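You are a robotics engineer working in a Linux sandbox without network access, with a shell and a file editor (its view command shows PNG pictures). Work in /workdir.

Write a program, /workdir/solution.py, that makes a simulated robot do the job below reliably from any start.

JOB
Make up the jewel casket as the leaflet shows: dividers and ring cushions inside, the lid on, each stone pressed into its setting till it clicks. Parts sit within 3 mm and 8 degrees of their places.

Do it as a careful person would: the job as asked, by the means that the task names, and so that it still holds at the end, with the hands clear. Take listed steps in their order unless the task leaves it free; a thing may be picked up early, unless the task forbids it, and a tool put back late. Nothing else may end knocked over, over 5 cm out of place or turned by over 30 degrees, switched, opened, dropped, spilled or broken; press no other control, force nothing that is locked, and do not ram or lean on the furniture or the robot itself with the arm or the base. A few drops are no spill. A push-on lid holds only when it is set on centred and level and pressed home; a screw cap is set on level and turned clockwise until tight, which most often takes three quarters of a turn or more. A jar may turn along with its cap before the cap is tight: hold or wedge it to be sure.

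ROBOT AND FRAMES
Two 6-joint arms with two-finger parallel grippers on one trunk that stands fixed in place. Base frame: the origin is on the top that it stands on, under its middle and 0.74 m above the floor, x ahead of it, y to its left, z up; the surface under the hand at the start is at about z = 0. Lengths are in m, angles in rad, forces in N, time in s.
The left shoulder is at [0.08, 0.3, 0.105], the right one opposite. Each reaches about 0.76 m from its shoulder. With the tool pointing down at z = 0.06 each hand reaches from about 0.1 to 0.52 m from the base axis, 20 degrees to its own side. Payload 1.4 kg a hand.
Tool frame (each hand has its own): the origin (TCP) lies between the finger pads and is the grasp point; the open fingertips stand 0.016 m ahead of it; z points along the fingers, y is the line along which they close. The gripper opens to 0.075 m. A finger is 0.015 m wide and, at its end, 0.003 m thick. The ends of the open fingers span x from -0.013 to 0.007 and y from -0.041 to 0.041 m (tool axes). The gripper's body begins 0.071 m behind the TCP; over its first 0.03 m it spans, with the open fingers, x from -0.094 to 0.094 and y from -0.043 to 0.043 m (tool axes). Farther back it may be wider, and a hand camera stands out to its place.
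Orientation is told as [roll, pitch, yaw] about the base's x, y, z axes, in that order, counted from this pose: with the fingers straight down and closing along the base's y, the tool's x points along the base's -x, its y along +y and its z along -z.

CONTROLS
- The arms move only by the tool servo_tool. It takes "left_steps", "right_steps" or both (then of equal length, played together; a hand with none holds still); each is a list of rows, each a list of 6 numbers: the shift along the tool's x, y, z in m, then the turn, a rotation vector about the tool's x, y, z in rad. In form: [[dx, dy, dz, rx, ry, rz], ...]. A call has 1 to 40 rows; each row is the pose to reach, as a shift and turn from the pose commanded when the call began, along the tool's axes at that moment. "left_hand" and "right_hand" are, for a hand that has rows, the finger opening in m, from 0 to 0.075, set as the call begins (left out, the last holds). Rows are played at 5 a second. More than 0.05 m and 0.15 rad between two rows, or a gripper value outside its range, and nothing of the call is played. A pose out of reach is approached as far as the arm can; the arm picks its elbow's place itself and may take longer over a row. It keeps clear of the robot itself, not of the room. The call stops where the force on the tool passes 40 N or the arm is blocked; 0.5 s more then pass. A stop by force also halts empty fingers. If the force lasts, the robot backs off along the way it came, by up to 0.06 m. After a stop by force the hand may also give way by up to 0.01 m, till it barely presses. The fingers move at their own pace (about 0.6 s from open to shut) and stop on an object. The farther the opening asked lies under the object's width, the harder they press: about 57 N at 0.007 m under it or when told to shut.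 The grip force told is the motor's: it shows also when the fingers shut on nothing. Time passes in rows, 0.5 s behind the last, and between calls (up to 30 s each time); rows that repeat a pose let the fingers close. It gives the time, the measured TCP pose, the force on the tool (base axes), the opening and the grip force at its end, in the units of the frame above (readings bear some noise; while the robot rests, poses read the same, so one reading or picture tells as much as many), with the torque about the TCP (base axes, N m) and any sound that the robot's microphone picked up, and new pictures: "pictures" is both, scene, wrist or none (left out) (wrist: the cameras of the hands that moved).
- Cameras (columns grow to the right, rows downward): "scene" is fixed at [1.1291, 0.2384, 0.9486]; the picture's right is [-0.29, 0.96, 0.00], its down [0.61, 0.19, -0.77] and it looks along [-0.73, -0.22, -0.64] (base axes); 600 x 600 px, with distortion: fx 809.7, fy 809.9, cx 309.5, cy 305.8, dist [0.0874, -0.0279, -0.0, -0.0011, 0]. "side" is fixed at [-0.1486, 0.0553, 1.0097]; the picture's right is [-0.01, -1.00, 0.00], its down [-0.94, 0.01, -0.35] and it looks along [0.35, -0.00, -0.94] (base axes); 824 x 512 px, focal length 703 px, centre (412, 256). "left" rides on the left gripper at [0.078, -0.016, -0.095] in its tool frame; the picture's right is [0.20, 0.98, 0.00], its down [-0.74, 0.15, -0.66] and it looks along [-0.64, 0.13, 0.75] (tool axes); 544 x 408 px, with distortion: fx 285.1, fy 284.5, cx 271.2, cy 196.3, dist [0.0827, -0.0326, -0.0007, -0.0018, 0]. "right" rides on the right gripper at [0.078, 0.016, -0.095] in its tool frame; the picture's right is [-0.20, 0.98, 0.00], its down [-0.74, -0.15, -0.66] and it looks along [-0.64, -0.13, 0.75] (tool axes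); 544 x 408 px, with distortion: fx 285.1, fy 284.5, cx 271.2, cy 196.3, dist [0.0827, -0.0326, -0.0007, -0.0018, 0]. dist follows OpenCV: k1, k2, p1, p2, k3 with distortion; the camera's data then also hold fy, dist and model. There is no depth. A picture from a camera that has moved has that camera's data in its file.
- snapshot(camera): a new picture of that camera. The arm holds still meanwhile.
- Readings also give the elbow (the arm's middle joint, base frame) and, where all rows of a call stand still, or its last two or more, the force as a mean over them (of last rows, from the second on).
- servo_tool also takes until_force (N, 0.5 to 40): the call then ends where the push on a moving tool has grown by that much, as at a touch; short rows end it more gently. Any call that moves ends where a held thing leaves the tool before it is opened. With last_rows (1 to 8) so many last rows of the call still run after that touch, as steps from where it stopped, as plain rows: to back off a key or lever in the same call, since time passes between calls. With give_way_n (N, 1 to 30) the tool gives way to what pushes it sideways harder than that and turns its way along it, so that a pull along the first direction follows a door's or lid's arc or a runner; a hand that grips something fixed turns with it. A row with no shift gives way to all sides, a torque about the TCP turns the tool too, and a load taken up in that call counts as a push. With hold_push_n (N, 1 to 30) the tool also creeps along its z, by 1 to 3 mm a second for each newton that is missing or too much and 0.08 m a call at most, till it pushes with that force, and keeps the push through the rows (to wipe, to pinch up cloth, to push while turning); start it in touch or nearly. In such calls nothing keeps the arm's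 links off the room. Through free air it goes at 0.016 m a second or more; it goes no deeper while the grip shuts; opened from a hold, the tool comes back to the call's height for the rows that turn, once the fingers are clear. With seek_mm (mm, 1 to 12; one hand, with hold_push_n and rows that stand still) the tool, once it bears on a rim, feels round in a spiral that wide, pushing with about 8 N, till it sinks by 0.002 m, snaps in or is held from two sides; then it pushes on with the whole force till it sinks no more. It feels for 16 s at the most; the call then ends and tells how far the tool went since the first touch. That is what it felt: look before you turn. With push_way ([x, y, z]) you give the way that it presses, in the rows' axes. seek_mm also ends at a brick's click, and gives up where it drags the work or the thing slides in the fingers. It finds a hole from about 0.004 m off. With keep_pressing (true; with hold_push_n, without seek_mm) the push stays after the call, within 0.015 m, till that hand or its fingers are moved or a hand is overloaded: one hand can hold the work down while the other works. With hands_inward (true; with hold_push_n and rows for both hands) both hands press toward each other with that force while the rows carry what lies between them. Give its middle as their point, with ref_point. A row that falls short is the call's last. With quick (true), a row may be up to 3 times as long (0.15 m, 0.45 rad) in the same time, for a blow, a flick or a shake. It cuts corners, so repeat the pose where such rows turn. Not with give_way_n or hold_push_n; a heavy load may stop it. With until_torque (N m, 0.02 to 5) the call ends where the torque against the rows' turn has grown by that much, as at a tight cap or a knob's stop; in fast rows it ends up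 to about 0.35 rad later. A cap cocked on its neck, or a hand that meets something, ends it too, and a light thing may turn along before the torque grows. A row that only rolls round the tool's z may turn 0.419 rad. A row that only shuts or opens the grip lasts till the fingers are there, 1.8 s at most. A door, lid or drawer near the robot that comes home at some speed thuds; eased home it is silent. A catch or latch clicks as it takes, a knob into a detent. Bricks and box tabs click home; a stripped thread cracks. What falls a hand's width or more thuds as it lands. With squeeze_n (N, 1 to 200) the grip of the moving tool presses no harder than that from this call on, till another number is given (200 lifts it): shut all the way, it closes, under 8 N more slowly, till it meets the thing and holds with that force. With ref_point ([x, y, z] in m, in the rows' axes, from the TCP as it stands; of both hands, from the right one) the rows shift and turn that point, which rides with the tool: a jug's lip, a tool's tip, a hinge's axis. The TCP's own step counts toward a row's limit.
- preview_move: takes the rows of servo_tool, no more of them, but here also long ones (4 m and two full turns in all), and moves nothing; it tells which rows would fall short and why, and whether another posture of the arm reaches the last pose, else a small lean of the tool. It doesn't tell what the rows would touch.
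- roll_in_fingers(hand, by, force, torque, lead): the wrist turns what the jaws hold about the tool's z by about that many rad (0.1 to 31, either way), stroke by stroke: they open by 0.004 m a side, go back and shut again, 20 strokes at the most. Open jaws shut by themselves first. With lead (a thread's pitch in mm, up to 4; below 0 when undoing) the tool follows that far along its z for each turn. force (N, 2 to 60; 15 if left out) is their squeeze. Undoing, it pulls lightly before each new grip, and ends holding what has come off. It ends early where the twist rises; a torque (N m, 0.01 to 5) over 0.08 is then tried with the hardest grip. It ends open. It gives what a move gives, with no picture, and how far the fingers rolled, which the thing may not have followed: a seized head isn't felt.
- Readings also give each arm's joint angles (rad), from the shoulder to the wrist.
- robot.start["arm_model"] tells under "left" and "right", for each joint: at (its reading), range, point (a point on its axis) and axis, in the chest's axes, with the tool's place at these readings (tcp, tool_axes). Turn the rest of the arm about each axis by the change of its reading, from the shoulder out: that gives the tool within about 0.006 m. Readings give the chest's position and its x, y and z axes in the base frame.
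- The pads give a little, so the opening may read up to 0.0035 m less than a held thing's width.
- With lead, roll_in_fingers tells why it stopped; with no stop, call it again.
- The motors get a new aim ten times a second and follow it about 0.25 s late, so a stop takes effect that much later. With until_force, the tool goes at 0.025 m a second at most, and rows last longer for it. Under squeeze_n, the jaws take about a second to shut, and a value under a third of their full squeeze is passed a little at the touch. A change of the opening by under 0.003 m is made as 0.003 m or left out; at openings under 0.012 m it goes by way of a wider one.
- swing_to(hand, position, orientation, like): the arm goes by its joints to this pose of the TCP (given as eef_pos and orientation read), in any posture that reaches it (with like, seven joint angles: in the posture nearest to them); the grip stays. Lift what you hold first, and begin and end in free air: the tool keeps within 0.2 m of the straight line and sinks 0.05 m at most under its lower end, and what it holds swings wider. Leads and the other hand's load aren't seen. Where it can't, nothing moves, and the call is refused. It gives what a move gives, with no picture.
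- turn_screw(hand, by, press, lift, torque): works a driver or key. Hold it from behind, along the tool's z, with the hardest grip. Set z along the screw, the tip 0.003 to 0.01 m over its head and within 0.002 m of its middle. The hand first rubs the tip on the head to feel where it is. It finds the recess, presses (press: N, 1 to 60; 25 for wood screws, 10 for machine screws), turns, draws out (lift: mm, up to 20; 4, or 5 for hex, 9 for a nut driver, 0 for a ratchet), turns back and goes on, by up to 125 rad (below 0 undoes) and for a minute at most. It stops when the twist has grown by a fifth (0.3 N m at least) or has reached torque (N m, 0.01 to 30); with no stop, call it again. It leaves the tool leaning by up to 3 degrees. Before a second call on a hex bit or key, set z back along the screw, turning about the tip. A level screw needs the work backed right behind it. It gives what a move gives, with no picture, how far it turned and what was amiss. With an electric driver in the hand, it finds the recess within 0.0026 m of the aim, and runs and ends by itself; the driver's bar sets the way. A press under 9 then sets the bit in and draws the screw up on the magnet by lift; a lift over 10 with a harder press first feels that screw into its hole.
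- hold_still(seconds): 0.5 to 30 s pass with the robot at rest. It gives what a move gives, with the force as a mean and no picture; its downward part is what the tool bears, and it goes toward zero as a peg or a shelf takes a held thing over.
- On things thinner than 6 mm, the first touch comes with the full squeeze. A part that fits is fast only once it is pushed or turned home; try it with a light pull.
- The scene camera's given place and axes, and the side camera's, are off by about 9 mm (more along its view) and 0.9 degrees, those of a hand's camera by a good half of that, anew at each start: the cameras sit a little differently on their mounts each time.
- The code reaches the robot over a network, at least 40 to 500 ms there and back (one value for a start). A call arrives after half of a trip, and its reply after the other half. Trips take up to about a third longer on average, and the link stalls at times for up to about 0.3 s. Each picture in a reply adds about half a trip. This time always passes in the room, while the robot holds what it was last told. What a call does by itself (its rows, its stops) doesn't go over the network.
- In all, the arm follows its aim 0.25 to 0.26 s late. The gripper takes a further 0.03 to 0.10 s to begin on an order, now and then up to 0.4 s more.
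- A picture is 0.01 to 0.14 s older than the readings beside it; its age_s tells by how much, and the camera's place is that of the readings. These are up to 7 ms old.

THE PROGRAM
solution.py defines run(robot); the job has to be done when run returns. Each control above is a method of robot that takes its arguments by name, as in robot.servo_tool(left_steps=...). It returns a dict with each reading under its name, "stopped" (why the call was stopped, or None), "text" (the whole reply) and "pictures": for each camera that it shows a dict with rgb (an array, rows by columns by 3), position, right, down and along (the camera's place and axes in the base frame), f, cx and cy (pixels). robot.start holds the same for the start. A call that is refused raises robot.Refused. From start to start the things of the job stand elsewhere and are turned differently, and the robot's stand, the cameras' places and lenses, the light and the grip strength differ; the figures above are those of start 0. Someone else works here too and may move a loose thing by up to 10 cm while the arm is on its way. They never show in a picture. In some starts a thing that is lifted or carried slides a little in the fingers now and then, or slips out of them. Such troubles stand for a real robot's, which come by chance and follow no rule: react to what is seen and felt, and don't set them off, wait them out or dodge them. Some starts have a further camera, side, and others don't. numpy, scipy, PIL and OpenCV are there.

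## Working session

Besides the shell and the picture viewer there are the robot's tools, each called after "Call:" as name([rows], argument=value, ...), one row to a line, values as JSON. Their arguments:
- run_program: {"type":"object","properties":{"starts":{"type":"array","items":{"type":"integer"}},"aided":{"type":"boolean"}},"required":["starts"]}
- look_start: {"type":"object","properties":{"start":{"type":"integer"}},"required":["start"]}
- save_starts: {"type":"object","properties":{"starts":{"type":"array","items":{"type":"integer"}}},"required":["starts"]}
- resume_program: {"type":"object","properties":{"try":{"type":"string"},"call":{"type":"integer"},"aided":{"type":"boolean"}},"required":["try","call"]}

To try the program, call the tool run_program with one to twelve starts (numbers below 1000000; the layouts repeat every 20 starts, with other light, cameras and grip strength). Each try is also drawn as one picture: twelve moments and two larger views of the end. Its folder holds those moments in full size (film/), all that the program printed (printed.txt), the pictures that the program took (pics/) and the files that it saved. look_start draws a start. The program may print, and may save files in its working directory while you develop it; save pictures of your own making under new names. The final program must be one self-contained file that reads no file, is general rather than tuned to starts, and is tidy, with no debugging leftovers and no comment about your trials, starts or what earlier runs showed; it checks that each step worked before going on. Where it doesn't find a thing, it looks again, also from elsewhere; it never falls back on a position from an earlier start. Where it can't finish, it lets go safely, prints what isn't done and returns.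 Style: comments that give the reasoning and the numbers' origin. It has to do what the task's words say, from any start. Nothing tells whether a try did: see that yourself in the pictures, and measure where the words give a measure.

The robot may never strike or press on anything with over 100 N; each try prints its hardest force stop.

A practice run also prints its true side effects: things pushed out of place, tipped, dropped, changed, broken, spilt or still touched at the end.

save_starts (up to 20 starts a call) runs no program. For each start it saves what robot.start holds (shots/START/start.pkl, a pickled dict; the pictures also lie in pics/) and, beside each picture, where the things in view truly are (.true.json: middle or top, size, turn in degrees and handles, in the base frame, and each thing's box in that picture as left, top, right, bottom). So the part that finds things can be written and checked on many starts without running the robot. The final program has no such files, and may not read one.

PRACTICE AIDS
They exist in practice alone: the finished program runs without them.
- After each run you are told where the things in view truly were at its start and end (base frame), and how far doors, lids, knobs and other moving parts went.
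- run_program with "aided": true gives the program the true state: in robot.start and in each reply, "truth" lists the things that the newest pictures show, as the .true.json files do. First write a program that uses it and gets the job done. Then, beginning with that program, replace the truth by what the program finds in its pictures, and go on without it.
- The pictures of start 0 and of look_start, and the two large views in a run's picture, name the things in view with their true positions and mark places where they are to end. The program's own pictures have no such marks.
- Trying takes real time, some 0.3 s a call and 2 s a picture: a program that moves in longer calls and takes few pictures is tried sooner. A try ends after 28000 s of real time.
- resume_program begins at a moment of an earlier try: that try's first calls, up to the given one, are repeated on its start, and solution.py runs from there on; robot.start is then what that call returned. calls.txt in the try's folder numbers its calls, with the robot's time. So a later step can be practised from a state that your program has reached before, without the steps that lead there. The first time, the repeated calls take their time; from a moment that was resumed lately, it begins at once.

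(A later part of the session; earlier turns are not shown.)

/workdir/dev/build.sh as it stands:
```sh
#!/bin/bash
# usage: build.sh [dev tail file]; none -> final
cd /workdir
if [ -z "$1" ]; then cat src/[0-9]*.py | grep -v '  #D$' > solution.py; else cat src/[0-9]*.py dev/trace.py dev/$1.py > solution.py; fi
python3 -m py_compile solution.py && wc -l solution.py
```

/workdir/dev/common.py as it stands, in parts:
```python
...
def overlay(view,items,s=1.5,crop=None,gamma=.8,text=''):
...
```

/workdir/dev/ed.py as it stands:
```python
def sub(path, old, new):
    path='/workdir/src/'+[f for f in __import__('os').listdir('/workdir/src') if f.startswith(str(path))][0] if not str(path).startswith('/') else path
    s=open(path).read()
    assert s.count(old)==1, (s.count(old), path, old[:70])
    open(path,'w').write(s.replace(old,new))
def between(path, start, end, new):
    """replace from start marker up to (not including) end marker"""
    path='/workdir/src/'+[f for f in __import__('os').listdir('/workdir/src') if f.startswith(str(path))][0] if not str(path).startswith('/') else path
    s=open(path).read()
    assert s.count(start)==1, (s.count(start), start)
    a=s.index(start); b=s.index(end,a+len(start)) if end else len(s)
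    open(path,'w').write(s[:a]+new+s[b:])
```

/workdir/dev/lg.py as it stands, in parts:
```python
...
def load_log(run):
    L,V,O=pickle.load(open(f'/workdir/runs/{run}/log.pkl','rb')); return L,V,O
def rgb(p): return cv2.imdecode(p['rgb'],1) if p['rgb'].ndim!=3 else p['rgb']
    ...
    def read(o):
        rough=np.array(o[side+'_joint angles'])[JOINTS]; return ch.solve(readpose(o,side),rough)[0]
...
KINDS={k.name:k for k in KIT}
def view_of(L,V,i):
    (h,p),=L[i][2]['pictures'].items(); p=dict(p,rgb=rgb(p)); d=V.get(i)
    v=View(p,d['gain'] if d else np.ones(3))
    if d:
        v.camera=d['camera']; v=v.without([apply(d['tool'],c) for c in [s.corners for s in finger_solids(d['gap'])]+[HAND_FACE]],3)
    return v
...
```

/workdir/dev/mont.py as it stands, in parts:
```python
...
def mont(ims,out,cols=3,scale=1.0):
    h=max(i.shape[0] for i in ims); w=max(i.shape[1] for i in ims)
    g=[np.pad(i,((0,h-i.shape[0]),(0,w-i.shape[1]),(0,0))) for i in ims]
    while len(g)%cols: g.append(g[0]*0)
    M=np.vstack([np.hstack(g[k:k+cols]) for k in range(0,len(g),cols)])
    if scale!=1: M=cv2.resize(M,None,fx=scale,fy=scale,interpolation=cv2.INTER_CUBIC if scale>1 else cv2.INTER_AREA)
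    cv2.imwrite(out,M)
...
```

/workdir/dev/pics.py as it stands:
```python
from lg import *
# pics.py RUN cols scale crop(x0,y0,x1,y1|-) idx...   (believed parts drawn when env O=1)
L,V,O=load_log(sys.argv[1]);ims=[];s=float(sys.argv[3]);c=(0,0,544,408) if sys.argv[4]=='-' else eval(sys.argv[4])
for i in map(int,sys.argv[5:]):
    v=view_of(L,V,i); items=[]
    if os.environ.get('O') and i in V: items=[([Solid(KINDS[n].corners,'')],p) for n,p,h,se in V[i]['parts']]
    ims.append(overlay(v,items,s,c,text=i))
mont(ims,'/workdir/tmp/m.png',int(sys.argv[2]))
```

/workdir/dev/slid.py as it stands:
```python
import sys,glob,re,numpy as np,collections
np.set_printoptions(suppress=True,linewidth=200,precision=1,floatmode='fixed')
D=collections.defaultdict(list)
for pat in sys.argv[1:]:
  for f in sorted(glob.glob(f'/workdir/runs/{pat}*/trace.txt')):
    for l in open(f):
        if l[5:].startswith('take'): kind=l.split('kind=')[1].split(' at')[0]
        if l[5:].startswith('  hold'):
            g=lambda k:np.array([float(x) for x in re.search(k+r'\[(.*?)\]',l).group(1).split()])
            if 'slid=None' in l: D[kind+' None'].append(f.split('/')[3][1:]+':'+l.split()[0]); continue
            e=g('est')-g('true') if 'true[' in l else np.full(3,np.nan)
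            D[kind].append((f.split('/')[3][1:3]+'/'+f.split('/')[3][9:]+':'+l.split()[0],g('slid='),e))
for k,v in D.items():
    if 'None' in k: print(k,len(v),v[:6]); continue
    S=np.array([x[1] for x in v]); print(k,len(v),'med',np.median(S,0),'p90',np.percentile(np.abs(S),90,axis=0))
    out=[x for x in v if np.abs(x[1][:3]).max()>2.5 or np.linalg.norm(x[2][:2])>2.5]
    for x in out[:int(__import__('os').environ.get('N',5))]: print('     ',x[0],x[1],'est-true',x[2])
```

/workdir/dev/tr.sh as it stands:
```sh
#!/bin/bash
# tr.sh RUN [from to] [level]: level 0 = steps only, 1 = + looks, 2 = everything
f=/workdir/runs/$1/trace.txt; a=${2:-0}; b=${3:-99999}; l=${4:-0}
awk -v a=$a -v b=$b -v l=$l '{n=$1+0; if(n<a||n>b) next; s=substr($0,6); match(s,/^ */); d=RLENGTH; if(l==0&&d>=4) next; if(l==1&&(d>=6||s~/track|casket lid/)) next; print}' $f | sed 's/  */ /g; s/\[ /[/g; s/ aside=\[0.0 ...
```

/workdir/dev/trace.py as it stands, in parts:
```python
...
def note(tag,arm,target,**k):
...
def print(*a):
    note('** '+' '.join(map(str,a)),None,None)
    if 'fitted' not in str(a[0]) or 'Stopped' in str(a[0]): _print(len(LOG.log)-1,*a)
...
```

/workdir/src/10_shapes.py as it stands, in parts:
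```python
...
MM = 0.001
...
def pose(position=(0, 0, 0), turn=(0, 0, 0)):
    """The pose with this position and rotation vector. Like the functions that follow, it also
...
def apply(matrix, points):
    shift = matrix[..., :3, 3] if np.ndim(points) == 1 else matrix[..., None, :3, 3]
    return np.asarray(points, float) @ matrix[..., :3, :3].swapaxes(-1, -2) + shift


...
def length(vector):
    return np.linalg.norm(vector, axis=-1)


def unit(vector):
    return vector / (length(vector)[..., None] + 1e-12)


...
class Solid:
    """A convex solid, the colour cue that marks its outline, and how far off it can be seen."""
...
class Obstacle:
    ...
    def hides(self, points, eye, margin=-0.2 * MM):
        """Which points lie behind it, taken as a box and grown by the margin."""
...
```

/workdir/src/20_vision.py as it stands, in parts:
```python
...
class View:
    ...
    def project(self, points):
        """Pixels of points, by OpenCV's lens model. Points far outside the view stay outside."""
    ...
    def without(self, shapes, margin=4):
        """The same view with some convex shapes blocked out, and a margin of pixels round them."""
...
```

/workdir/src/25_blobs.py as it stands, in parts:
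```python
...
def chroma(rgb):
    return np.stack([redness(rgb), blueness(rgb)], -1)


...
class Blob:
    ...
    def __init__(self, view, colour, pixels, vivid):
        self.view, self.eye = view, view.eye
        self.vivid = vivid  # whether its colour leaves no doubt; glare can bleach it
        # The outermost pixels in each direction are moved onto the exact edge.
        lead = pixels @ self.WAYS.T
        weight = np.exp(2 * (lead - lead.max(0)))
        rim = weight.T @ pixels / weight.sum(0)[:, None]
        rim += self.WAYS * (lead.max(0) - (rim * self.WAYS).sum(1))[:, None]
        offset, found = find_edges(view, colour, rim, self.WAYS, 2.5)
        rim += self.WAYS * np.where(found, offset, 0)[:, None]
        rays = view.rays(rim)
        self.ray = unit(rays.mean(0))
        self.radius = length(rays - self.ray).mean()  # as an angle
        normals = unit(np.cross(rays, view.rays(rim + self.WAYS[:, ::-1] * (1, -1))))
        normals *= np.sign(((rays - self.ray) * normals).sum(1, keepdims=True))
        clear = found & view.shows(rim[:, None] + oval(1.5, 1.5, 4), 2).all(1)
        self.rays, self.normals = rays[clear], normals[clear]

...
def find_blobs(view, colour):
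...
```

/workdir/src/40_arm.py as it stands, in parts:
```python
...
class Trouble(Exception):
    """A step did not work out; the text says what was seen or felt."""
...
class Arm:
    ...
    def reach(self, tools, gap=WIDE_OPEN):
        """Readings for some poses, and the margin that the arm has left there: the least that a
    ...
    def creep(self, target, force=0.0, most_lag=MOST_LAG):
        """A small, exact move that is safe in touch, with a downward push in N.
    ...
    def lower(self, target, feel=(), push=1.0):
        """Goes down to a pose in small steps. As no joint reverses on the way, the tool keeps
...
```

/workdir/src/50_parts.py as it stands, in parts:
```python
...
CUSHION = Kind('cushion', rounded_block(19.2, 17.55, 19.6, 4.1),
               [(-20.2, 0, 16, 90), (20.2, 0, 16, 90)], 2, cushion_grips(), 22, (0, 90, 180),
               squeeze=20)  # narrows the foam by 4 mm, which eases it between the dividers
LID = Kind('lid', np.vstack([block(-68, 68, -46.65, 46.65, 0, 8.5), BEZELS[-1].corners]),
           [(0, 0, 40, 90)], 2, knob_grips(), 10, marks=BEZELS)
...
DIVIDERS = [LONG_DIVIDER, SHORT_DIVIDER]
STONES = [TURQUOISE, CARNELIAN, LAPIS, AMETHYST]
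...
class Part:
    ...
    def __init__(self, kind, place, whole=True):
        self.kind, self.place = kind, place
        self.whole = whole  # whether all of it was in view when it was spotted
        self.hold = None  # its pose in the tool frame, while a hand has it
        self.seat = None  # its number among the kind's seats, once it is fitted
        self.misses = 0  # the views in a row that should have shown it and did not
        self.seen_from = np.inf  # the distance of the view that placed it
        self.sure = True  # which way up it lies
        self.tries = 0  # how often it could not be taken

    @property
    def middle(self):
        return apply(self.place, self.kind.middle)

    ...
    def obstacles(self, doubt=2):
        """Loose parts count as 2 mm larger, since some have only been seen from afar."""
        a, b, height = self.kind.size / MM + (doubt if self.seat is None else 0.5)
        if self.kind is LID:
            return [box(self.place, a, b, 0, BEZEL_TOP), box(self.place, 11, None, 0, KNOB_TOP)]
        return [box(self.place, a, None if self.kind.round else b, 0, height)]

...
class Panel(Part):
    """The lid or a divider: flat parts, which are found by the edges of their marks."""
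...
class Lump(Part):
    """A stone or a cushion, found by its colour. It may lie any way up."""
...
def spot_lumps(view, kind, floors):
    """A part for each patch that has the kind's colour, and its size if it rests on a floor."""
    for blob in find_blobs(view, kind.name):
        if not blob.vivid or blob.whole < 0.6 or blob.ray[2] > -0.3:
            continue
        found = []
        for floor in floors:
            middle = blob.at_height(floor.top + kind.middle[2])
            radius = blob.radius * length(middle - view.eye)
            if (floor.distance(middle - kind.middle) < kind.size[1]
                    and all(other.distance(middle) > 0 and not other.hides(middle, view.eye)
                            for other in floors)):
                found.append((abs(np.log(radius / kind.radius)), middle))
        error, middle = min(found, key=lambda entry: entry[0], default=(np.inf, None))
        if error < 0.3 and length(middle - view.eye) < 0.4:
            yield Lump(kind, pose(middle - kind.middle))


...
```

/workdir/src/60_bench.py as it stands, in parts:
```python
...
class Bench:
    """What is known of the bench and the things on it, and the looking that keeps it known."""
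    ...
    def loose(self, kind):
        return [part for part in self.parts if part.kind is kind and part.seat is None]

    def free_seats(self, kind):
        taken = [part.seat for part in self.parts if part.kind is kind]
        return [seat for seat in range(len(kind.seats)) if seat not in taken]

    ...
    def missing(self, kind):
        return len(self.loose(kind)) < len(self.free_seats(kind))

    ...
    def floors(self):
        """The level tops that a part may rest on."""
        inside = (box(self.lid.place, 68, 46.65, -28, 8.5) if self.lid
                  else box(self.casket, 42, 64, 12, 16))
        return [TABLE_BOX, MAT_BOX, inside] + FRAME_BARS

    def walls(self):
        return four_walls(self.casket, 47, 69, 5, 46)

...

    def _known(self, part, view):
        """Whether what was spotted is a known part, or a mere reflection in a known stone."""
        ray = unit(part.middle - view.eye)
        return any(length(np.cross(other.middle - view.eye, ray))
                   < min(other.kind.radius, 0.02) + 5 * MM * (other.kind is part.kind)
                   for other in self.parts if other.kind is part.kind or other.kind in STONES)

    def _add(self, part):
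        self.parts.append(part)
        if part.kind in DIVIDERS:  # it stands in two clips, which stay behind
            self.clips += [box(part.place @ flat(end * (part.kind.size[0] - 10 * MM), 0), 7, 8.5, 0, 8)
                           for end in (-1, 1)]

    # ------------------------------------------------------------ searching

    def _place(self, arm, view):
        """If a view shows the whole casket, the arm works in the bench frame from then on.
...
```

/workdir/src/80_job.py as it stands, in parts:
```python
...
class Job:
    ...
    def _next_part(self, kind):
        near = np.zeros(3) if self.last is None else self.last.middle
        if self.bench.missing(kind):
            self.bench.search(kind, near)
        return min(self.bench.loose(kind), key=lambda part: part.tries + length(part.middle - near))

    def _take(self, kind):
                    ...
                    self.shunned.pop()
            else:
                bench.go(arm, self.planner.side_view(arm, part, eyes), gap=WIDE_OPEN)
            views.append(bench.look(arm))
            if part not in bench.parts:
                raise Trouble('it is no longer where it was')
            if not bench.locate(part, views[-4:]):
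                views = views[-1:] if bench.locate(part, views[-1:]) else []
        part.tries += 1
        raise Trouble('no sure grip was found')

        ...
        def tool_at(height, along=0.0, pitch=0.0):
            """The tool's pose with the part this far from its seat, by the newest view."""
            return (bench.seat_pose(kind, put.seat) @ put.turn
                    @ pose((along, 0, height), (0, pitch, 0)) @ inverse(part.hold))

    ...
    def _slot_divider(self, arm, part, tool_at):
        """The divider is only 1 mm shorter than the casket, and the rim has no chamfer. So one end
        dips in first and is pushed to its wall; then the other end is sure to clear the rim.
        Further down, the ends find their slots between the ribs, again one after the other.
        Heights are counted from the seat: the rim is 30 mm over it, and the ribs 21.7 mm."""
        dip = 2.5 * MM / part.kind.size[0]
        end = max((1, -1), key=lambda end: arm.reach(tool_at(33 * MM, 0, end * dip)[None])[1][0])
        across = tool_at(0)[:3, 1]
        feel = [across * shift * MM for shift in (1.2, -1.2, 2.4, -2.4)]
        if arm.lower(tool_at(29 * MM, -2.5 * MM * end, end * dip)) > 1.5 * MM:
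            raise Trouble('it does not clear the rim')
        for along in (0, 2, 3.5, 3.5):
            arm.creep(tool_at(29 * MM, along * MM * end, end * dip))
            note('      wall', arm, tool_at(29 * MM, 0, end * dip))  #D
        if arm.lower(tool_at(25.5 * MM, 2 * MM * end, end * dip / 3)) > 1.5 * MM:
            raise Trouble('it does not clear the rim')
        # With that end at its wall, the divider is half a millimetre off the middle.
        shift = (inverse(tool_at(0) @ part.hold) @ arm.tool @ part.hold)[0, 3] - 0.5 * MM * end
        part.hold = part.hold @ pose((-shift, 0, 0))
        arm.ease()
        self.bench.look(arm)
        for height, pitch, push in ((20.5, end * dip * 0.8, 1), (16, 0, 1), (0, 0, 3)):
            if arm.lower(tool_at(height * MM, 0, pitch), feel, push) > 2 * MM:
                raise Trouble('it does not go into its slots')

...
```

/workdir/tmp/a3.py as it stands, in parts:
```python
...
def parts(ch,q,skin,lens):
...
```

View /workdir/tmp/m.png

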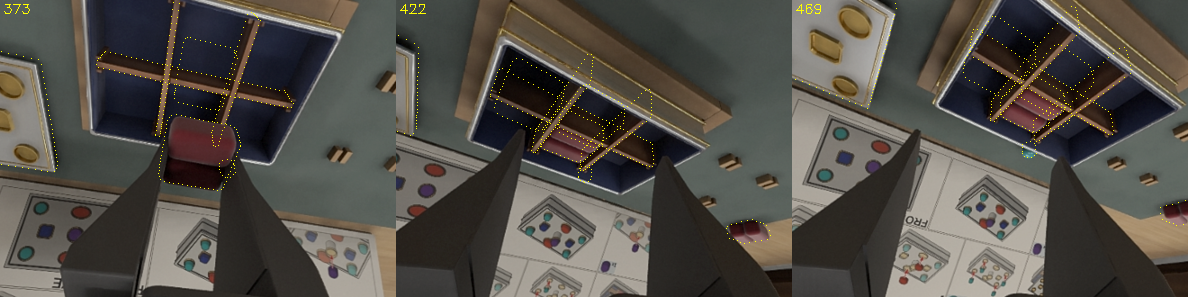

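```bash
cd /workdir && python3 - <<'E'
import sys; sys.path.insert(0,'dev')
from ed import *
sub(25,'''        # The outermost pixels in each direction''','''        self.fill = len(pixels) / (cv2.contourArea(cv2.convexHull(pixels.astype(np.int32))) + 1)
        # The outermost pixels in each direction''')
sub(50,'''            yield Lump(kind, pose(middle - kind.middle))
''','''            view.spot = blob, error  #D
            yield Lump(kind, pose(middle - kind.middle))
''')
E
cat > dev/spots.py <<'E'
from lg import *
rows=[]
for pat in sys.argv[1:]:
  for f in sorted(glob.glob(f'/workdir/runs/{pat}*/log.pkl')):
    run=f.split('/')[3]; L,V,O=load_log(run)
    for i,d in V.items():
        v=view_of(L,V,i); B=Bench.__new__(Bench); B.casket=d['casket']; B.lid=None
        for n,p,h,se in d['parts']:
            if n=='lid' and se is not None: B.lid=Panel(LID,p)
            if h is not None: v=v.without([apply(p,KINDS[n].corners)],8)
        T=L[i][2].get('truth',[])
        for kind in [CUSHION]+STONES:
            if sum(n==kind.name and se is not None for n,p,h,se in d['parts'])==len(kind.seats): continue
            for p in spot_lumps(v,kind,B.floors()):
                b,err=v.spot
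                if any(w.hides(p.middle,v.eye,3*MM) for w in B.walls()) or p.middle[0]>.15 and abs(p.middle[1])<.22: continue
                miss=min([b.miss(np.array(t['centre'])-O) for t in T if kind.name in t['name']]+[1])
                rows.append((run[1:3]+'/'+run[9:]+':%d'%i,kind.name,miss<.012,b.fill,b.whole,err,p.middle*1e3))
for kind in [CUSHION]+STONES:
    R=[r for r in rows if r[1]==kind.name and r[2]]; print(kind.name,len(R),'fill',np.percentile([r[3] for r in R],[0,2,10,50]).round(2),'whole',np.percentile([r[4] for r in R],[0,2,10,50]).round(2))
    for r in [r for r in rows if r[1]==kind.name and not r[2]][:8]: print('   false',r[0],'%.2f %.2f %.2f'%r[3:6],r[6].round())
E
python3 dev/spots.py 019 018 013_start1 013_start2
```

```text
cushion 108 fill [0.62 0.92 0.98 0.99] whole [0.64 0.67 0.78 1.  ]
   false 19/6:373 0.56 0.75 0.18 [-2.  3. 22.]
   false 19/6:422 0.49 0.67 0.24 [  5. -41.  22.]
   false 19/6:427 0.50 0.72 0.22 [  5. -42.  22.]
   false 19/6:432 0.55 0.89 0.29 [  6. -41.  22.]
   false 19/6:437 0.48 0.69 0.21 [  3. -42.  22.]
   false 19/6:442 0.54 0.67 0.24 [  5. -41.  22.]
   false 19/6:447 0.55 0.72 0.24 [  6. -42.  22.]
   false 19/6:452 0.50 0.69 0.24 [  5. -42.  22.]
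turquoise 309 fill [0.9  1.01 1.03 1.05] whole [0.61 0.64 0.89 1.  ]
   false 13/1:452 1.09 1.00 0.05 [ 276. -320.    7.]
   false 13/1:457 1.06 1.00 0.01 [ 258. -267.    7.]
carnelian 160 fill [0.76 0.81 0.91 0.96] whole [0.61 0.67 0.86 1.  ]
   false 19/6:469 1.01 0.89 0.07 [24. 34. 19.]
   false 19/6:491 0.85 0.81 0.24 [22. 35. 19.]
   false 19/6:496 0.81 0.92 0.04 [24. 34. 19.]
   false 19/6:506 0.71 0.92 0.09 [23. 35. 19.]
   false 18/35:56 0.76 0.67 0.12 [ 87. 324.   7.]
lapis 170 fill [0.88 1.   1.02 1.04] whole [0.61 0.67 0.89 1.  ]
   false 13/1:452 1.07 1.00 0.24 [ 221. -253.    7.]
   false 13/1:457 1.04 1.00 0.21 [ 213. -227.    7.]
   false 13/1:468 1.04 1.00 0.11 [ 227. -238.    7.]
amethyst 80 fill [0.99 1.01 1.02 1.04] whole [0.61 0.65 0.75 1.  ]
   false 19/6:639 1.11 1.00 0.00 [233. 250.   7.]
   false 19/6:649 1.07 0.72 0.07 [254. 274.   7.]
   false 18/24:77 0.64 0.89 0.03 [  31. -338.    7.]
   false 18/24:82 0.67 0.92 0.15 [  29. -339.    7.]
   false 18/24:87 0.87 0.64 0.16 [ -13. -333.    7.]
   false 18/32:78 0.80 0.72 0.09 [-103. -333.    7.]
   false 18/35:45 0.62 0.83 0.09 [-101. -335.    7.]
   false 18/35:137 1.04 0.86 0.25 [-114. -329.    7.]
```

```bash
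cd /workdir && cat > tmp/c4.py <<'E'
import sys; sys.path.insert(0,'/workdir/dev')
from lg import *
ims=[]
for run,i,p,k in (('018_start24',77,(31,-338,7),'amethyst'),('018_start24',87,(-13,-333,7),'amethyst'),('018_start32',78,(-103,-333,7),'amethyst'),('018_start35',137,(-114,-329,7),'amethyst'),('018_start35',56,(87,324,7),'carnelian'),('019_start6',469,(24,34,19),'carnelian')):
    L,V,O=load_log(run); v=view_of(L,V,i); P=np.array(p)*MM; x,y=np.clip(v.project(P).astype(int)-35,0,(474,338))
    b=min(find_blobs(v,k),key=lambda b:b.miss(P)); c=v.rgb[int(v.project(P)[1]),int(v.project(P)[0])]; print(run,i,c,chroma(c))
    ims.append(overlay(v,[([Solid(KINDS[k].corners,'')],pose(P-KINDS[k].middle))],2.5,(x,y,x+70,y+70)))
mont(ims,'/workdir/tmp/m.png',6)
E
python3 tmp/c4.py
```

```text
018_start24 77 [19.658 18.69  36.241] [0.038 0.537]
018_start24 87 [16.554 15.575 28.78 ] [0.044 0.478]
018_start32 78 [22.656 24.777 56.639] [-0.071  0.711]
018_start35 137 [19.364 18.226 32.889] [0.046 0.473]
018_start35 56 [31.246 11.546  6.816] [ 0.753 -0.314]
019_start6 469 [19.52   8.521  4.165] [ 0.564 -0.357]
```

View /workdir/tmp/m.png

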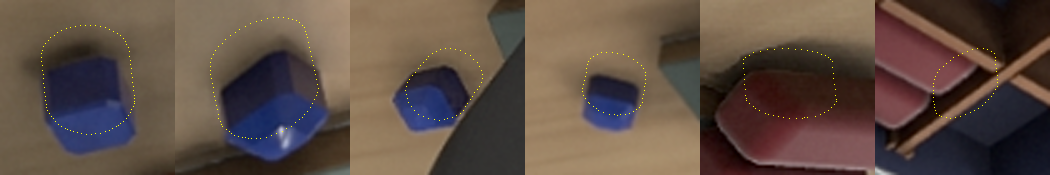

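```bash
cd /workdir && cat > tmp/c5.py <<'E'
import sys; sys.path.insert(0,'/workdir/dev'); sys.argv=['x','013','019','012']
import io,contextlib
with contextlib.redirect_stdout(io.StringIO()): exec(open('/workdir/dev/slid.py').read())
for k in ('long divider','short divider','turquoise','carnelian','lapis','amethyst'):
    v=[x for x in D[k] if np.isfinite(x[2]).all() and np.abs(x[2]).max()<4]; sz=np.array([x[1][2] for x in v]); ez=np.array([x[2][2] for x in v])
    print(k,len(v),'est-true z mean %.2f sd %.2f; after adopting mean %.2f sd %.2f'%(ez.mean(),ez.std(),(ez-sz).mean(),(ez-sz).std()))
E
python3 tmp/c5.py; dev/tr.sh 019_start6 840 985 1 | grep -v mount | cut -c1-175
```

```text
long divider 33 est-true z mean -0.50 sd 0.59; after adopting mean 0.22 sd 0.47
short divider 60 est-true z mean -0.07 sd 0.65; after adopting mean 0.77 sd 0.71
turquoise 83 est-true z mean 0.12 sd 0.75; after adopting mean -0.02 sd 0.69
carnelian 31 est-true z mean -0.18 sd 0.94; after adopting mean -0.52 sd 0.92
lapis 29 est-true z mean -0.13 sd 0.45; after adopting mean -0.34 sd 0.53
amethyst 9 est-true z mean 0.56 sd 1.04; after adopting mean 0.51 sd 0.75
 841 done est[30.1 51.2 55.8] y90 t0 true[30 51 56] y-146 t0
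 841 ** turquoise: fitted
 841 take kind=carnelian at=[18.1 25.5 19.0]
 847 wider share=0.42 wider=0.4
 852 wider share=0.35 wider=0.34
 857 wider share=0.31 wider=0.35
 862 wider share=0.37 wider=0.36
 867 wider share=0.34 wider=0.35
 872 wider share=0.39 wider=0.4
 877 wider share=0.38 wider=0.4
 882 wider share=0.38 wider=0.38
 887 wider share=0.37 wider=0.36
 887 ** carnelian: no sure grip was found
 890 take kind=carnelian at=[-137.2 -92.1 7.0]
 890 pick l d[125.5 116.7 65.5] r[-52.6 -0.0 172.0] at[-12 25 115] est[-137.2 -92.1 7.0] y0 t0 true[-137 -93 7] y-61 t90 score=3.41 lean=0 gap=30.0
 894 locate kind=carnelian planes=[35] cost=28 margin=6 tilt=133
 894 pick l d[-1.7 1.4 -3.2] r[-47.8 -18.8 170.3] at[-139 -93 47] est[-137.7 -92.1 7.5] y122 t133 true[-137 -93 7] y-61 t90 score=-2.22 lean=132 gap=38.0
 900 locate kind=carnelian planes=[35, 28] cost=44 margin=15 tilt=83
 900 pick r d[48.7 -310.6 109.9] r[3.2 30.0 -53.3] at[-95 -406 159] est[-137.5 -93.0 7.7] y-74 t83 true[-137 -93 7] y-61 t90 score=-1.69 lean=55 gap=38.0
 907 locate kind=carnelian planes=[35, 28, 36] cost=93 margin=18 tilt=88
 907 pick r d[0.9 -1.0 0.9] r[-1.1 3.7 1.4] at[-144 -96 49] est[-137.7 -92.3 7.2] y-75 t88 true[-137 -93 7] y-61 t90 score=-1.45 lean=55 gap=38.0
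 916 ** carnelian: the fingers came down on something
 919 take kind=carnelian at=[-137.7 -92.3 7.2]
 919 pick l d[70.2 491.1 107.3] r[-16.3 29.2 14.8] at[-74 396 156] est[-137.7 -92.3 7.2] y-75 t88 true[-137 -93 7] y-61 t90 score=-1.52 lean=55 gap=38.0
 925 locate kind=carnelian planes=[36] cost=39 margin=10 tilt=90
 925 pick r d[53.0 -304.9 114.5] r[1.5 44.0 -61.6] at[-92 -403 161] est[-137.5 -93.6 6.6] y-60 t90 true[-137 -93 7] y-61 t90 score=-3.41 lean=48 gap=28.999999999999996
 932 locate kind=carnelian planes=[36, 36] cost=69 margin=61 tilt=89
 932 pick l d[70.3 491.4 111.6] r[-17.1 30.0 11.7] at[-74 396 159] est[-137.5 -93.0 6.9] y-71 t89 true[-137 -93 7] y-61 t90 score=-1.63 lean=55 gap=38.0
 939 locate kind=carnelian planes=[36, 36, 36] cost=83 margin=63 tilt=86
 939 pick l d[1.2 -0.2 -1.3] r[2.6 -1.4 -0.5] at[-143 -95 47] est[-137.3 -93.1 7.3] y-69 t86 true[-137 -93 7] y-61 t90 score=-1.56 lean=55 gap=38.0
 947 ** carnelian: the fingers came down on something
 950 take kind=carnelian at=[-137.3 -93.1 7.3]
 950 pick r d[52.3 -310.5 111.6] r[-37.5 17.9 121.0] at[-92 -404 160] est[-137.3 -93.1 7.3] y-69 t86 true[-137 -93 7] y-61 t90 score=-2.19 lean=57 gap=28.999999999999996
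 956 locate kind=carnelian planes=[36] cost=34 margin=17 tilt=135
 956 pick r d[-1.4 -2.4 0.4] r[36.3 -3.4 -164.0] at[-137 -93 48] est[-137.2 -90.6 7.1] y77 t135 true[-137 -93 7] y-61 t90 score=-2.38 lean=126 gap=38.0
 962 locate kind=carnelian planes=[36, 29] cost=75 margin=19 tilt=93
 962 pick r d[10.5 2.0 2.4] r[3.2 46.6 -26.3] at[-135 -90 50] est[-137.6 -90.8 7.3] y-77 t93 true[-137 -93 7] y-61 t90 score=-1.93 lean=57 gap=38.0
 967 locate kind=carnelian planes=[36, 29, 36] cost=84 margin=32 tilt=83
 967 pick l d[70.3 487.9 107.8] r[-46.8 -7.0 172.0] at[-74 396 157] est[-137.8 -90.3 8.1] y-76 t83 true[-137 -93 7] y-61 t90 score=-1.84 lean=54 gap=27.0
 975 locate kind=carnelian planes=[36, 29, 36, 21] cost=106 margin=103 tilt=84
 975 pick l d[0.4 -0.2 1.4] r[1.7 2.0 1.4] at[-144 -93 51] est[-137.6 -92.6 8.3] y-75 t84 true[-137 -93 7] y-61 t90 score=-1.63 lean=54 gap=27.0
 985 closed l d[0.3 -2.4 2.7] r[-0.6 -0.4 -0.1] at[-144 -96 22] gap=12.5 width=20.0
```

```bash
cd /workdir && dev/tr.sh 019_start6 907 916 2 | grep lower | cut -c1-120; dev/tr.sh 019_start6 985 1075 0 | cut -c1-175;  O=1 python3 dev/pics.py 019_start6 4 1.4 160,40,380,240 894 900 907 932
```

```text
 909 lower r d[-0.4 0.5 10.0] r[0.1 0.2 0.0] F[-0.3 0.2 -0.2] sunk=1.9
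 910 lower r d[0.4 -0.9 6.8] r[-0.0 -0.2 -0.1] F[-1.2 -0.9 0.8] sunk=3.2
 911 lower r d[0.2 0.2 4.3] r[0.1 -0.1 -0.2] F[0.4 0.6 0.4] sunk=2.5
 912 lower r d[0.1 1.2 3.2] r[0.1 -0.1 -0.1] F[-0.1 0.8 3.9] sunk=1.1
 913 lower r d[-0.1 1.2 3.1] r[0.2 -0.2 0.0] F[-0.2 -0.2 4.2] sunk=0.1
 914 lower r d[0.5 0.7 3.2] r[0.2 0.0 0.1] F[-1.3 -0.3 4.4] sunk=-0.1
 915 lower r d[0.4 0.5 3.0] r[0.1 -0.1 0.1] F[-1.3 0.5 3.0] sunk=0.1
 916 lower r d[0.3 0.6 3.0] r[0.1 -0.1 0.1] F[-0.9 1.2 3.1] sunk=-0.0
 985 closed l d[0.3 -2.4 2.7] r[-0.6 -0.4 -0.1] at[-144 -96 22] gap=12.5 width=20.0
 987 hold est[-137.2 -95.5 10.3] y-75 t84 true[-135 -93 11] y-62 t89 slid=[1.7 -0.1 1.8 1.7 -1.0 -0.6] gap=12.5
 988 set down l d[-174.7 -373.1 4.0] r[90.4 7.7 -115.3] at[-145 -93 35] tilt=12 on_mat=True
 994 hold est[41.1 280.9 51.4] y60 t11 true[39 281 48] y2 t17 slid=[1.5 0.1 0.8 0.7 -1.1 -0.0] gap=12.5
1011 take kind=carnelian at=[39.1 279.6 19.0]
1011 pick l d[-9.8 -0.1 50.7] r[21.7 -37.7 -56.8] at[29 280 112] est[39.1 279.6 19.0] y60 t0 true[36 279 19] y3 t0 score=3.41 lean=0 gap=30.0
1015 pick l d[5.1 0.5 -0.2] r[-28.8 -26.2 -100.5] at[41 278 61] est[35.9 277.2 19.0] y3 t0 true[36 279 19] y3 t0 score=3.41 lean=0 gap=30.0
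1020 pick l d[2.0 -1.9 1.3] r[-0.3 -0.6 2.1] at[38 277 63] est[36.3 279.1 19.3] y1 t0 true[36 279 19] y3 t0 score=3.53 lean=0 gap=30.0
1028 closed l d[0.2 -0.2 0.3] r[0.1 -0.0 0.0] at[36 279 32] gap=12.5 width=14.0
1030 hold est[36.4 279.0 19.3] y1 t0 true[36 279 19] y3 t0 slid=[0.2 0.0 1.7 -0.1 9.8 0.4] gap=12.5
1031 put l d[5.3 278.6 -19.9] r[0.4 0.4 91.3] at[36 279 49] seat=0
1036 hold est[30.4 0.6 87.3] y-90 t0 true[30 1 87] y-89 t1 slid=[0.0 0.2 0.9 -0.4 7.0 -0.3] gap=12.5
1039 hold est[30.0 0.4 67.4] y-90 t1 true[30 0 67] y-89 t0 slid=[-0.5 0.1 0.3 -0.3 1.7 0.3] gap=12.5
1048 !! heard=snap
1048 in l d[-0.6 -1.7 -3.7] r[0.1 0.4 0.0] at[31 0 66]
1054 done est[31.1 1.5 56.2] y90 t0 true[31 1 56] y-89 t0
1054 ** carnelian: fitted
1054 take kind=carnelian at=[27.7 -332.2 7.0]
1054 pick r d[-121.8 -70.8 109.0] r[0.6 -0.2 -34.2] at[-94 -403 159] est[27.7 -332.2 7.0] y0 t0 true[28 -333 7] y52 t0 score=3.41 lean=0 gap=30.0
1060 pick r d[2.4 -0.1 -0.4] r[31.6 -13.6 24.3] at[31 -332 49] est[28.2 -332.1 7.2] y56 t0 true[28 -333 7] y52 t0 score=3.45 lean=0 gap=30.0
1065 pick r d[2.0 1.3 2.6] r[-0.0 -0.2 1.8] at[30 -332 52] est[28.3 -332.8 7.1] y54 t0 true[28 -333 7] y52 t0 score=3.53 lean=0 gap=30.0
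```

View /workdir/tmp/m.png

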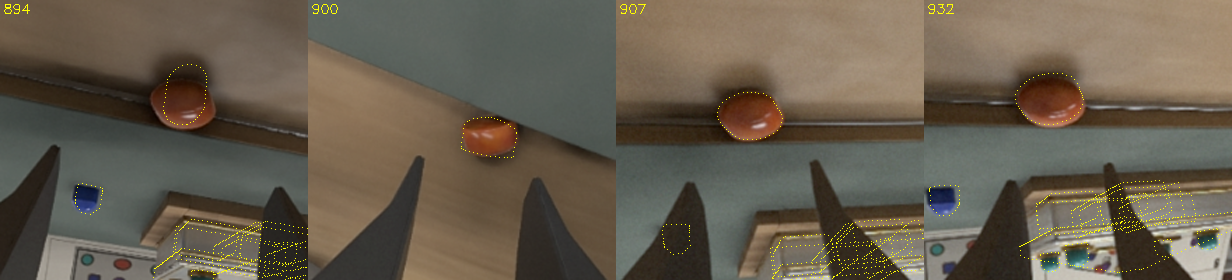

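```bash
cd /workdir && python3 - <<'E'
import sys; sys.path.insert(0,'dev')
from ed import *
sub(50,"if not blob.vivid or blob.whole < 0.6 or blob.ray[2] > -0.3:","if not blob.vivid or blob.whole < 0.6 or blob.fill < 0.75 or blob.ray[2] > -0.3:")
sub(50,'''    """A part for each patch that has the kind's colour, and its size if it rests on a floor."""''','''    """A part for each plump patch that has the kind's colour, and its size if it rests on a floor."""''')
sub(50,"        self.tries = 0  # how often it could not be taken\n","        self.doubts = 0.0  # whether it is real: 1 for each time that it could not be taken\n")
sub(80,"part.tries + length","part.doubts + length")
sub(80,"part.tries += 1","part.doubts += 1")
sub(60,"        return len(self.loose(kind)) < len(self.free_seats(kind))","        return sum(part.doubts < 1 for part in self.loose(kind)) < len(self.free_seats(kind))")
between(60,'''    def _known(self''','''        if part.kind in DIVIDERS:  # it stands''','''    def _known(self, part, view):
        """Whether what was spotted is a known part, or a mere reflection or shadow on one."""
        ray = unit(part.middle - view.eye)
        for other in self.parts:
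            beside = length(np.cross(other.middle - view.eye, ray))
            if other.kind is part.kind and beside < min(other.kind.radius, 0.02) + 5 * MM:
                return True
            if (isinstance(part, Lump) and other.kind is not LID
                    and other.obstacles()[0].hides(part.middle, view.eye)):
                return True
        return False

    def _add(self, part):
        part.doubts = 0.0 if self.missing(part.kind) else 0.9  # one too many, unless one was moved
        self.parts.append(part)
''')
between(80,'''        dip = 2.5 * MM / part.kind.size[0]''','''        # With that end at its wall''','''        dip = 3.5 * MM / part.kind.size[0]
        end = max((1, -1), key=lambda end: arm.reach(tool_at(33 * MM, 0, end * dip)[None])[1][0])
        across = tool_at(0)[:3, 1]
        feel = [across * shift * MM for shift in (1.2, -1.2, 2.4, -2.4)]
        left = arm.lower(tool_at(29.5 * MM, -2.5 * MM * end, end * dip))
        if left > 1.5 * MM:
            raise Trouble('it does not clear the rim')
        for along, height in ((0, 29.5), (2, 29), (3.5, 28.7), (3.5, 28.4)):
            arm.creep(tool_at(height * MM + min(left, 0), along * MM * end, end * dip))
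            note('      wall', arm, tool_at(29 * MM, 0, end * dip))  #D
        if arm.lower(tool_at(25.5 * MM, 2 * MM * end, end * dip / 4)) > 1.5 * MM:
            raise Trouble('it does not clear the rim')
''')
sub(80,"(20.5, end * dip * 0.8, 1)","(20.5, end * dip * 0.6, 1)")
E
bash dev/build.sh full
```

```text
2491 solution.py
```

Call:
run_program(starts=[7,9,10,11], aided=true)

```text
start 7: the program ran to its end; ended at 1510 s after 1038 calls; force stops 0; side effects: none; picture: runs/020_start7/film.png
truly, at the start (base frame, m): long divider middle [0.23, 0.002, 0.023], turned -90.0 degrees; short divider middle [0.325, -0.063, 0.023], turned 0.0 degrees; short divider middle [0.325, -0.008, 0.023], turned 0.0 degrees; ring cushion middle [0.176, 0.091, 0.018], turned 71.0 degrees; ring cushion middle [0.415, 0.139, 0.014], turned 151.0 degrees; casket lid middle [0.331, -0.373, 0.027], turned -135.0 degrees; round turquoise stone middle [0.197, -0.424, 0.019], turned -22.0 degrees; round turquoise stone middle [0.218, -0.202, 0.019], turned -174.0 degrees; round turquoise stone middle [0.373, -0.48, 0.019], turned -130.0 degrees; round turquoise stone middle [0.365, -0.544, 0.007], turned -2.0 degrees; oval carnelian stone middle [0.165, -0.197, 0.007], turned -100.0 degrees; oval carnelian stone middle [0.437, -0.533, 0.007], turned 90.0 degrees; square lapis stone middle [0.265, -0.526, 0.007], turned 50.0 degrees; round amethyst stone middle [0.336, -0.48, 0.019], turned -113.0 degrees; nail brush middle [0.462, 0.5, 0.177], turned -90.0 degrees; soldering board middle [0.565, 0.59, 0.167], turned -88.0 degrees
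truly, at the end (base frame, m): long divider middle [0.315, -0.198, 0.027], turned 90.0 degrees; short divider middle [0.315, -0.22, 0.027], turned 0.0 degrees; short divider middle [0.314, -0.176, 0.027], turned 0.0 degrees; ring cushion middle [0.335, -0.197, 0.026], turned 90.0 degrees; ring cushion middle [0.294, -0.197, 0.026], turned 89.0 degrees; casket lid middle [0.315, -0.198, 0.055], turned -90.0 degrees; round turquoise stone middle [0.286, -0.249, 0.057], turned 72.0 degrees; round turquoise stone middle [0.344, -0.248, 0.056], turned -86.0 degrees; round turquoise stone middle [0.343, -0.148, 0.056], turned -38.0 degrees; round turquoise stone middle [0.285, -0.148, 0.056], turned -17.0 degrees; oval carnelian stone middle [0.345, -0.198, 0.056], turned 89.0 degrees; oval carnelian stone middle [0.285, -0.198, 0.056], turned -88.0 degrees; square lapis stone middle [0.315, -0.234, 0.056], turned -90.0 degrees; square lapis stone middle [0.314, -0.162, 0.056], turned 90.0 degrees; round amethyst stone middle [0.315, -0.198, 0.074], turned -77.0 degrees; casket body middle [0.315, -0.198, 0.029], turned -90.0 degrees
694 turquoise: it is no longer where it was
calls 1039 pics 120 cpu 66

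start 9: the program ran to its end; ended at 1371 s after 1151 calls; force stops 0; side effects: none; picture: runs/020_start9/film.png
truly, at the start (base frame, m): long divider middle [0.18, 0.152, 0.023], turned -90.0 degrees; short divider middle [0.275, 0.087, 0.023], turned 0.0 degrees; short divider middle [0.275, 0.142, 0.023], turned 0.0 degrees; ring cushion middle [0.246, 0.242, 0.022], turned 136.0 degrees; ring cushion middle [0.354, 0.189, 0.022], turned -47.0 degrees; casket lid middle [0.309, -0.203, 0.027], turned 96.0 degrees; round turquoise stone middle [0.124, -0.056, 0.007], turned -70.0 degrees; round turquoise stone middle [0.183, -0.225, 0.019], turned 2.0 degrees; round turquoise stone middle [0.23, -0.269, 0.019], turned -74.0 degrees; round turquoise stone middle [0.217, -0.377, 0.007], turned -56.0 degrees; oval carnelian stone middle [0.17, -0.044, 0.019], turned -10.0 degrees; oval carnelian stone middle [0.172, -0.384, 0.007], turned -48.0 degrees; square lapis stone middle [0.277, 0.059, 0.019], turned 140.0 degrees; square lapis stone middle [0.274, -0.325, 0.019], turned 142.0 degrees; round amethyst stone middle [0.38, -0.41, 0.007], turned 72.0 degrees; casket leaflet middle [0.527, -0.048, 0.133], turned -87.0 degrees
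truly, at the end (base frame, m): long divider middle [0.265, -0.047, 0.027], turned -90.0 degrees; short divider middle [0.265, -0.025, 0.027], turned 180.0 degrees; short divider middle [0.265, -0.069, 0.027], turned 0.0 degrees; ring cushion middle [0.245, -0.048, 0.026], turned 90.0 degrees; ring cushion middle [0.285, -0.046, 0.026], turned -90.0 degrees; casket lid middle [0.265, -0.048, 0.055], turned 90.0 degrees; round turquoise stone middle [0.294, -0.098, 0.056], turned 50.0 degrees; round turquoise stone middle [0.236, -0.098, 0.056], turned -179.0 degrees; round turquoise stone middle [0.294, 0.002, 0.056], turned -13.0 degrees; round turquoise stone middle [0.236, 0.002, 0.056], turned -7.0 degrees; oval carnelian stone middle [0.235, -0.048, 0.056], turned 87.0 degrees; oval carnelian stone middle [0.295, -0.048, 0.057], turned 90.0 degrees; square lapis stone middle [0.265, -0.012, 0.056], turned 0.0 degrees; square lapis stone middle [0.265, -0.084, 0.056], turned 180.0 degrees; round amethyst stone middle [0.265, -0.048, 0.074], turned 129.0 degrees; casket body middle [0.265, -0.048, 0.029], turned -90.0 degrees
855 lapis: it does not click
922 lapis: it does not click
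1024 lapis: it does not click
calls 1152 pics 121 cpu 72

start 10: the program ran to its end; ended at 2145 s after 1426 calls; force stops 0; side effects: none; picture: runs/020_start10/film.png
truly, at the start (base frame, m): long divider middle [0.23, 0.102, 0.023], turned -90.0 degrees; short divider middle [0.325, 0.037, 0.023], turned 0.0 degrees; short divider middle [0.325, 0.092, 0.023], turned 0.0 degrees; ring cushion middle [0.372, 0.206, 0.022], turned 174.0 degrees; ring cushion middle [0.452, 0.149, 0.018], turned -12.0 degrees; casket lid middle [0.377, -0.273, 0.027], turned -90.0 degrees; round turquoise stone middle [0.228, 0.001, 0.019], turned 140.0 degrees; round turquoise stone middle [0.147, -0.268, 0.007], turned 180.0 degrees; round turquoise stone middle [0.287, -0.427, 0.007], turned -132.0 degrees; round turquoise stone middle [0.329, -0.447, 0.007], turned 180.0 degrees; oval carnelian stone middle [0.168, -0.185, 0.007], turned 48.0 degrees; oval carnelian stone middle [0.41, -0.434, 0.007], turned -143.0 degrees; square lapis stone middle [0.389, 0.011, 0.019], turned 85.0 degrees; square lapis stone middle [0.284, -0.194, 0.019], turned -135.0 degrees; round amethyst stone middle [0.468, -0.388, 0.008], turned 161.0 degrees; casket body middle [0.315, -0.098, 0.029], turned -90.0 degrees
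truly, at the end (base frame, m): long divider middle [0.315, -0.099, 0.027], turned -90.0 degrees; short divider middle [0.314, -0.121, 0.027], turned 0.0 degrees; short divider middle [0.314, -0.076, 0.027], turned 0.0 degrees; ring cushion middle [0.335, -0.098, 0.026], turned -90.0 degrees; casket lid middle [0.314, -0.098, 0.055], turned -90.0 degrees; round turquoise stone middle [0.343, -0.048, 0.056], turned 170.0 degrees; round turquoise stone middle [0.285, -0.148, 0.056], turned -58.0 degrees; round turquoise stone middle [0.343, -0.148, 0.056], turned 15.0 degrees; round turquoise stone middle [0.285, -0.048, 0.056], turned 123.0 degrees; oval carnelian stone middle [0.284, -0.098, 0.056], turned -88.0 degrees; oval carnelian stone middle [0.344, -0.098, 0.056], turned -91.0 degrees; square lapis stone middle [0.314, -0.134, 0.056], turned -90.0 degrees; square lapis stone middle [0.314, -0.062, 0.056], turned 0.0 degrees; round amethyst stone middle [0.314, -0.098, 0.074], turned -7.0 degrees; casket body middle [0.314, -0.099, 0.029], turned -90.0 degrees; casket board middle [0.315, -0.098, 0.011], turned -90.0 degrees
687 turquoise: it does not click
754 turquoise: it does not click
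1160 lapis: it does not click
1227 lapis: it does not click
calls 1427 pics 150 cpu 94

start 11: the program ran to its end; ended at 1131 s after 943 calls; force stops 0; side effects: none; picture: runs/020_start11/film.png
truly, at the start (base frame, m): long divider middle [0.23, 0.002, 0.023], turned -90.0 degrees; short divider middle [0.325, -0.063, 0.023], turned 0.0 degrees; short divider middle [0.325, -0.008, 0.023], turned 0.0 degrees; ring cushion middle [0.2, 0.111, 0.022], turned -91.0 degrees; ring cushion middle [0.402, 0.104, 0.022], turned -32.0 degrees; casket lid middle [0.38, -0.36, 0.027], turned 85.0 degrees; round turquoise stone middle [0.236, -0.373, 0.019], turned -41.0 degrees; round turquoise stone middle [0.181, -0.209, 0.007], turned -13.0 degrees; round turquoise stone middle [0.398, -0.524, 0.007], turned 120.0 degrees; round turquoise stone middle [0.231, -0.505, 0.019], turned -17.0 degrees; oval carnelian stone middle [0.177, -0.133, 0.007], turned -90.0 degrees; oval carnelian stone middle [0.301, -0.433, 0.019], turned -14.0 degrees; square lapis stone middle [0.262, -0.432, 0.019], turned 162.0 degrees; square lapis stone middle [0.301, -0.32, 0.019], turned -89.0 degrees; round amethyst stone middle [0.42, -0.47, 0.019], turned 53.0 degrees
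truly, at the end (base frame, m): long divider middle [0.314, -0.198, 0.027], turned 90.0 degrees; short divider middle [0.315, -0.22, 0.027], turned 0.0 degrees; short divider middle [0.314, -0.176, 0.027], turned 0.0 degrees; ring cushion middle [0.294, -0.199, 0.026], turned -89.0 degrees; ring cushion middle [0.334, -0.199, 0.026], turned -90.0 degrees; casket lid middle [0.314, -0.198, 0.055], turned 90.0 degrees; round turquoise stone middle [0.285, -0.248, 0.056], turned 3.0 degrees; round turquoise stone middle [0.343, -0.248, 0.056], turned 17.0 degrees; round turquoise stone middle [0.285, -0.148, 0.056], turned -180.0 degrees; round turquoise stone middle [0.343, -0.148, 0.056], turned 38.0 degrees; oval carnelian stone middle [0.344, -0.198, 0.056], turned -90.0 degrees; oval carnelian stone middle [0.284, -0.198, 0.056], turned -91.0 degrees; square lapis stone middle [0.315, -0.162, 0.057], turned -1.0 degrees; square lapis stone middle [0.314, -0.234, 0.056], turned -1.0 degrees; round amethyst stone middle [0.314, -0.198, 0.074], turned 114.0 degrees; casket body middle [0.315, -0.198, 0.029], turned -90.0 degrees
calls 944 pics 114 cpu 66
```

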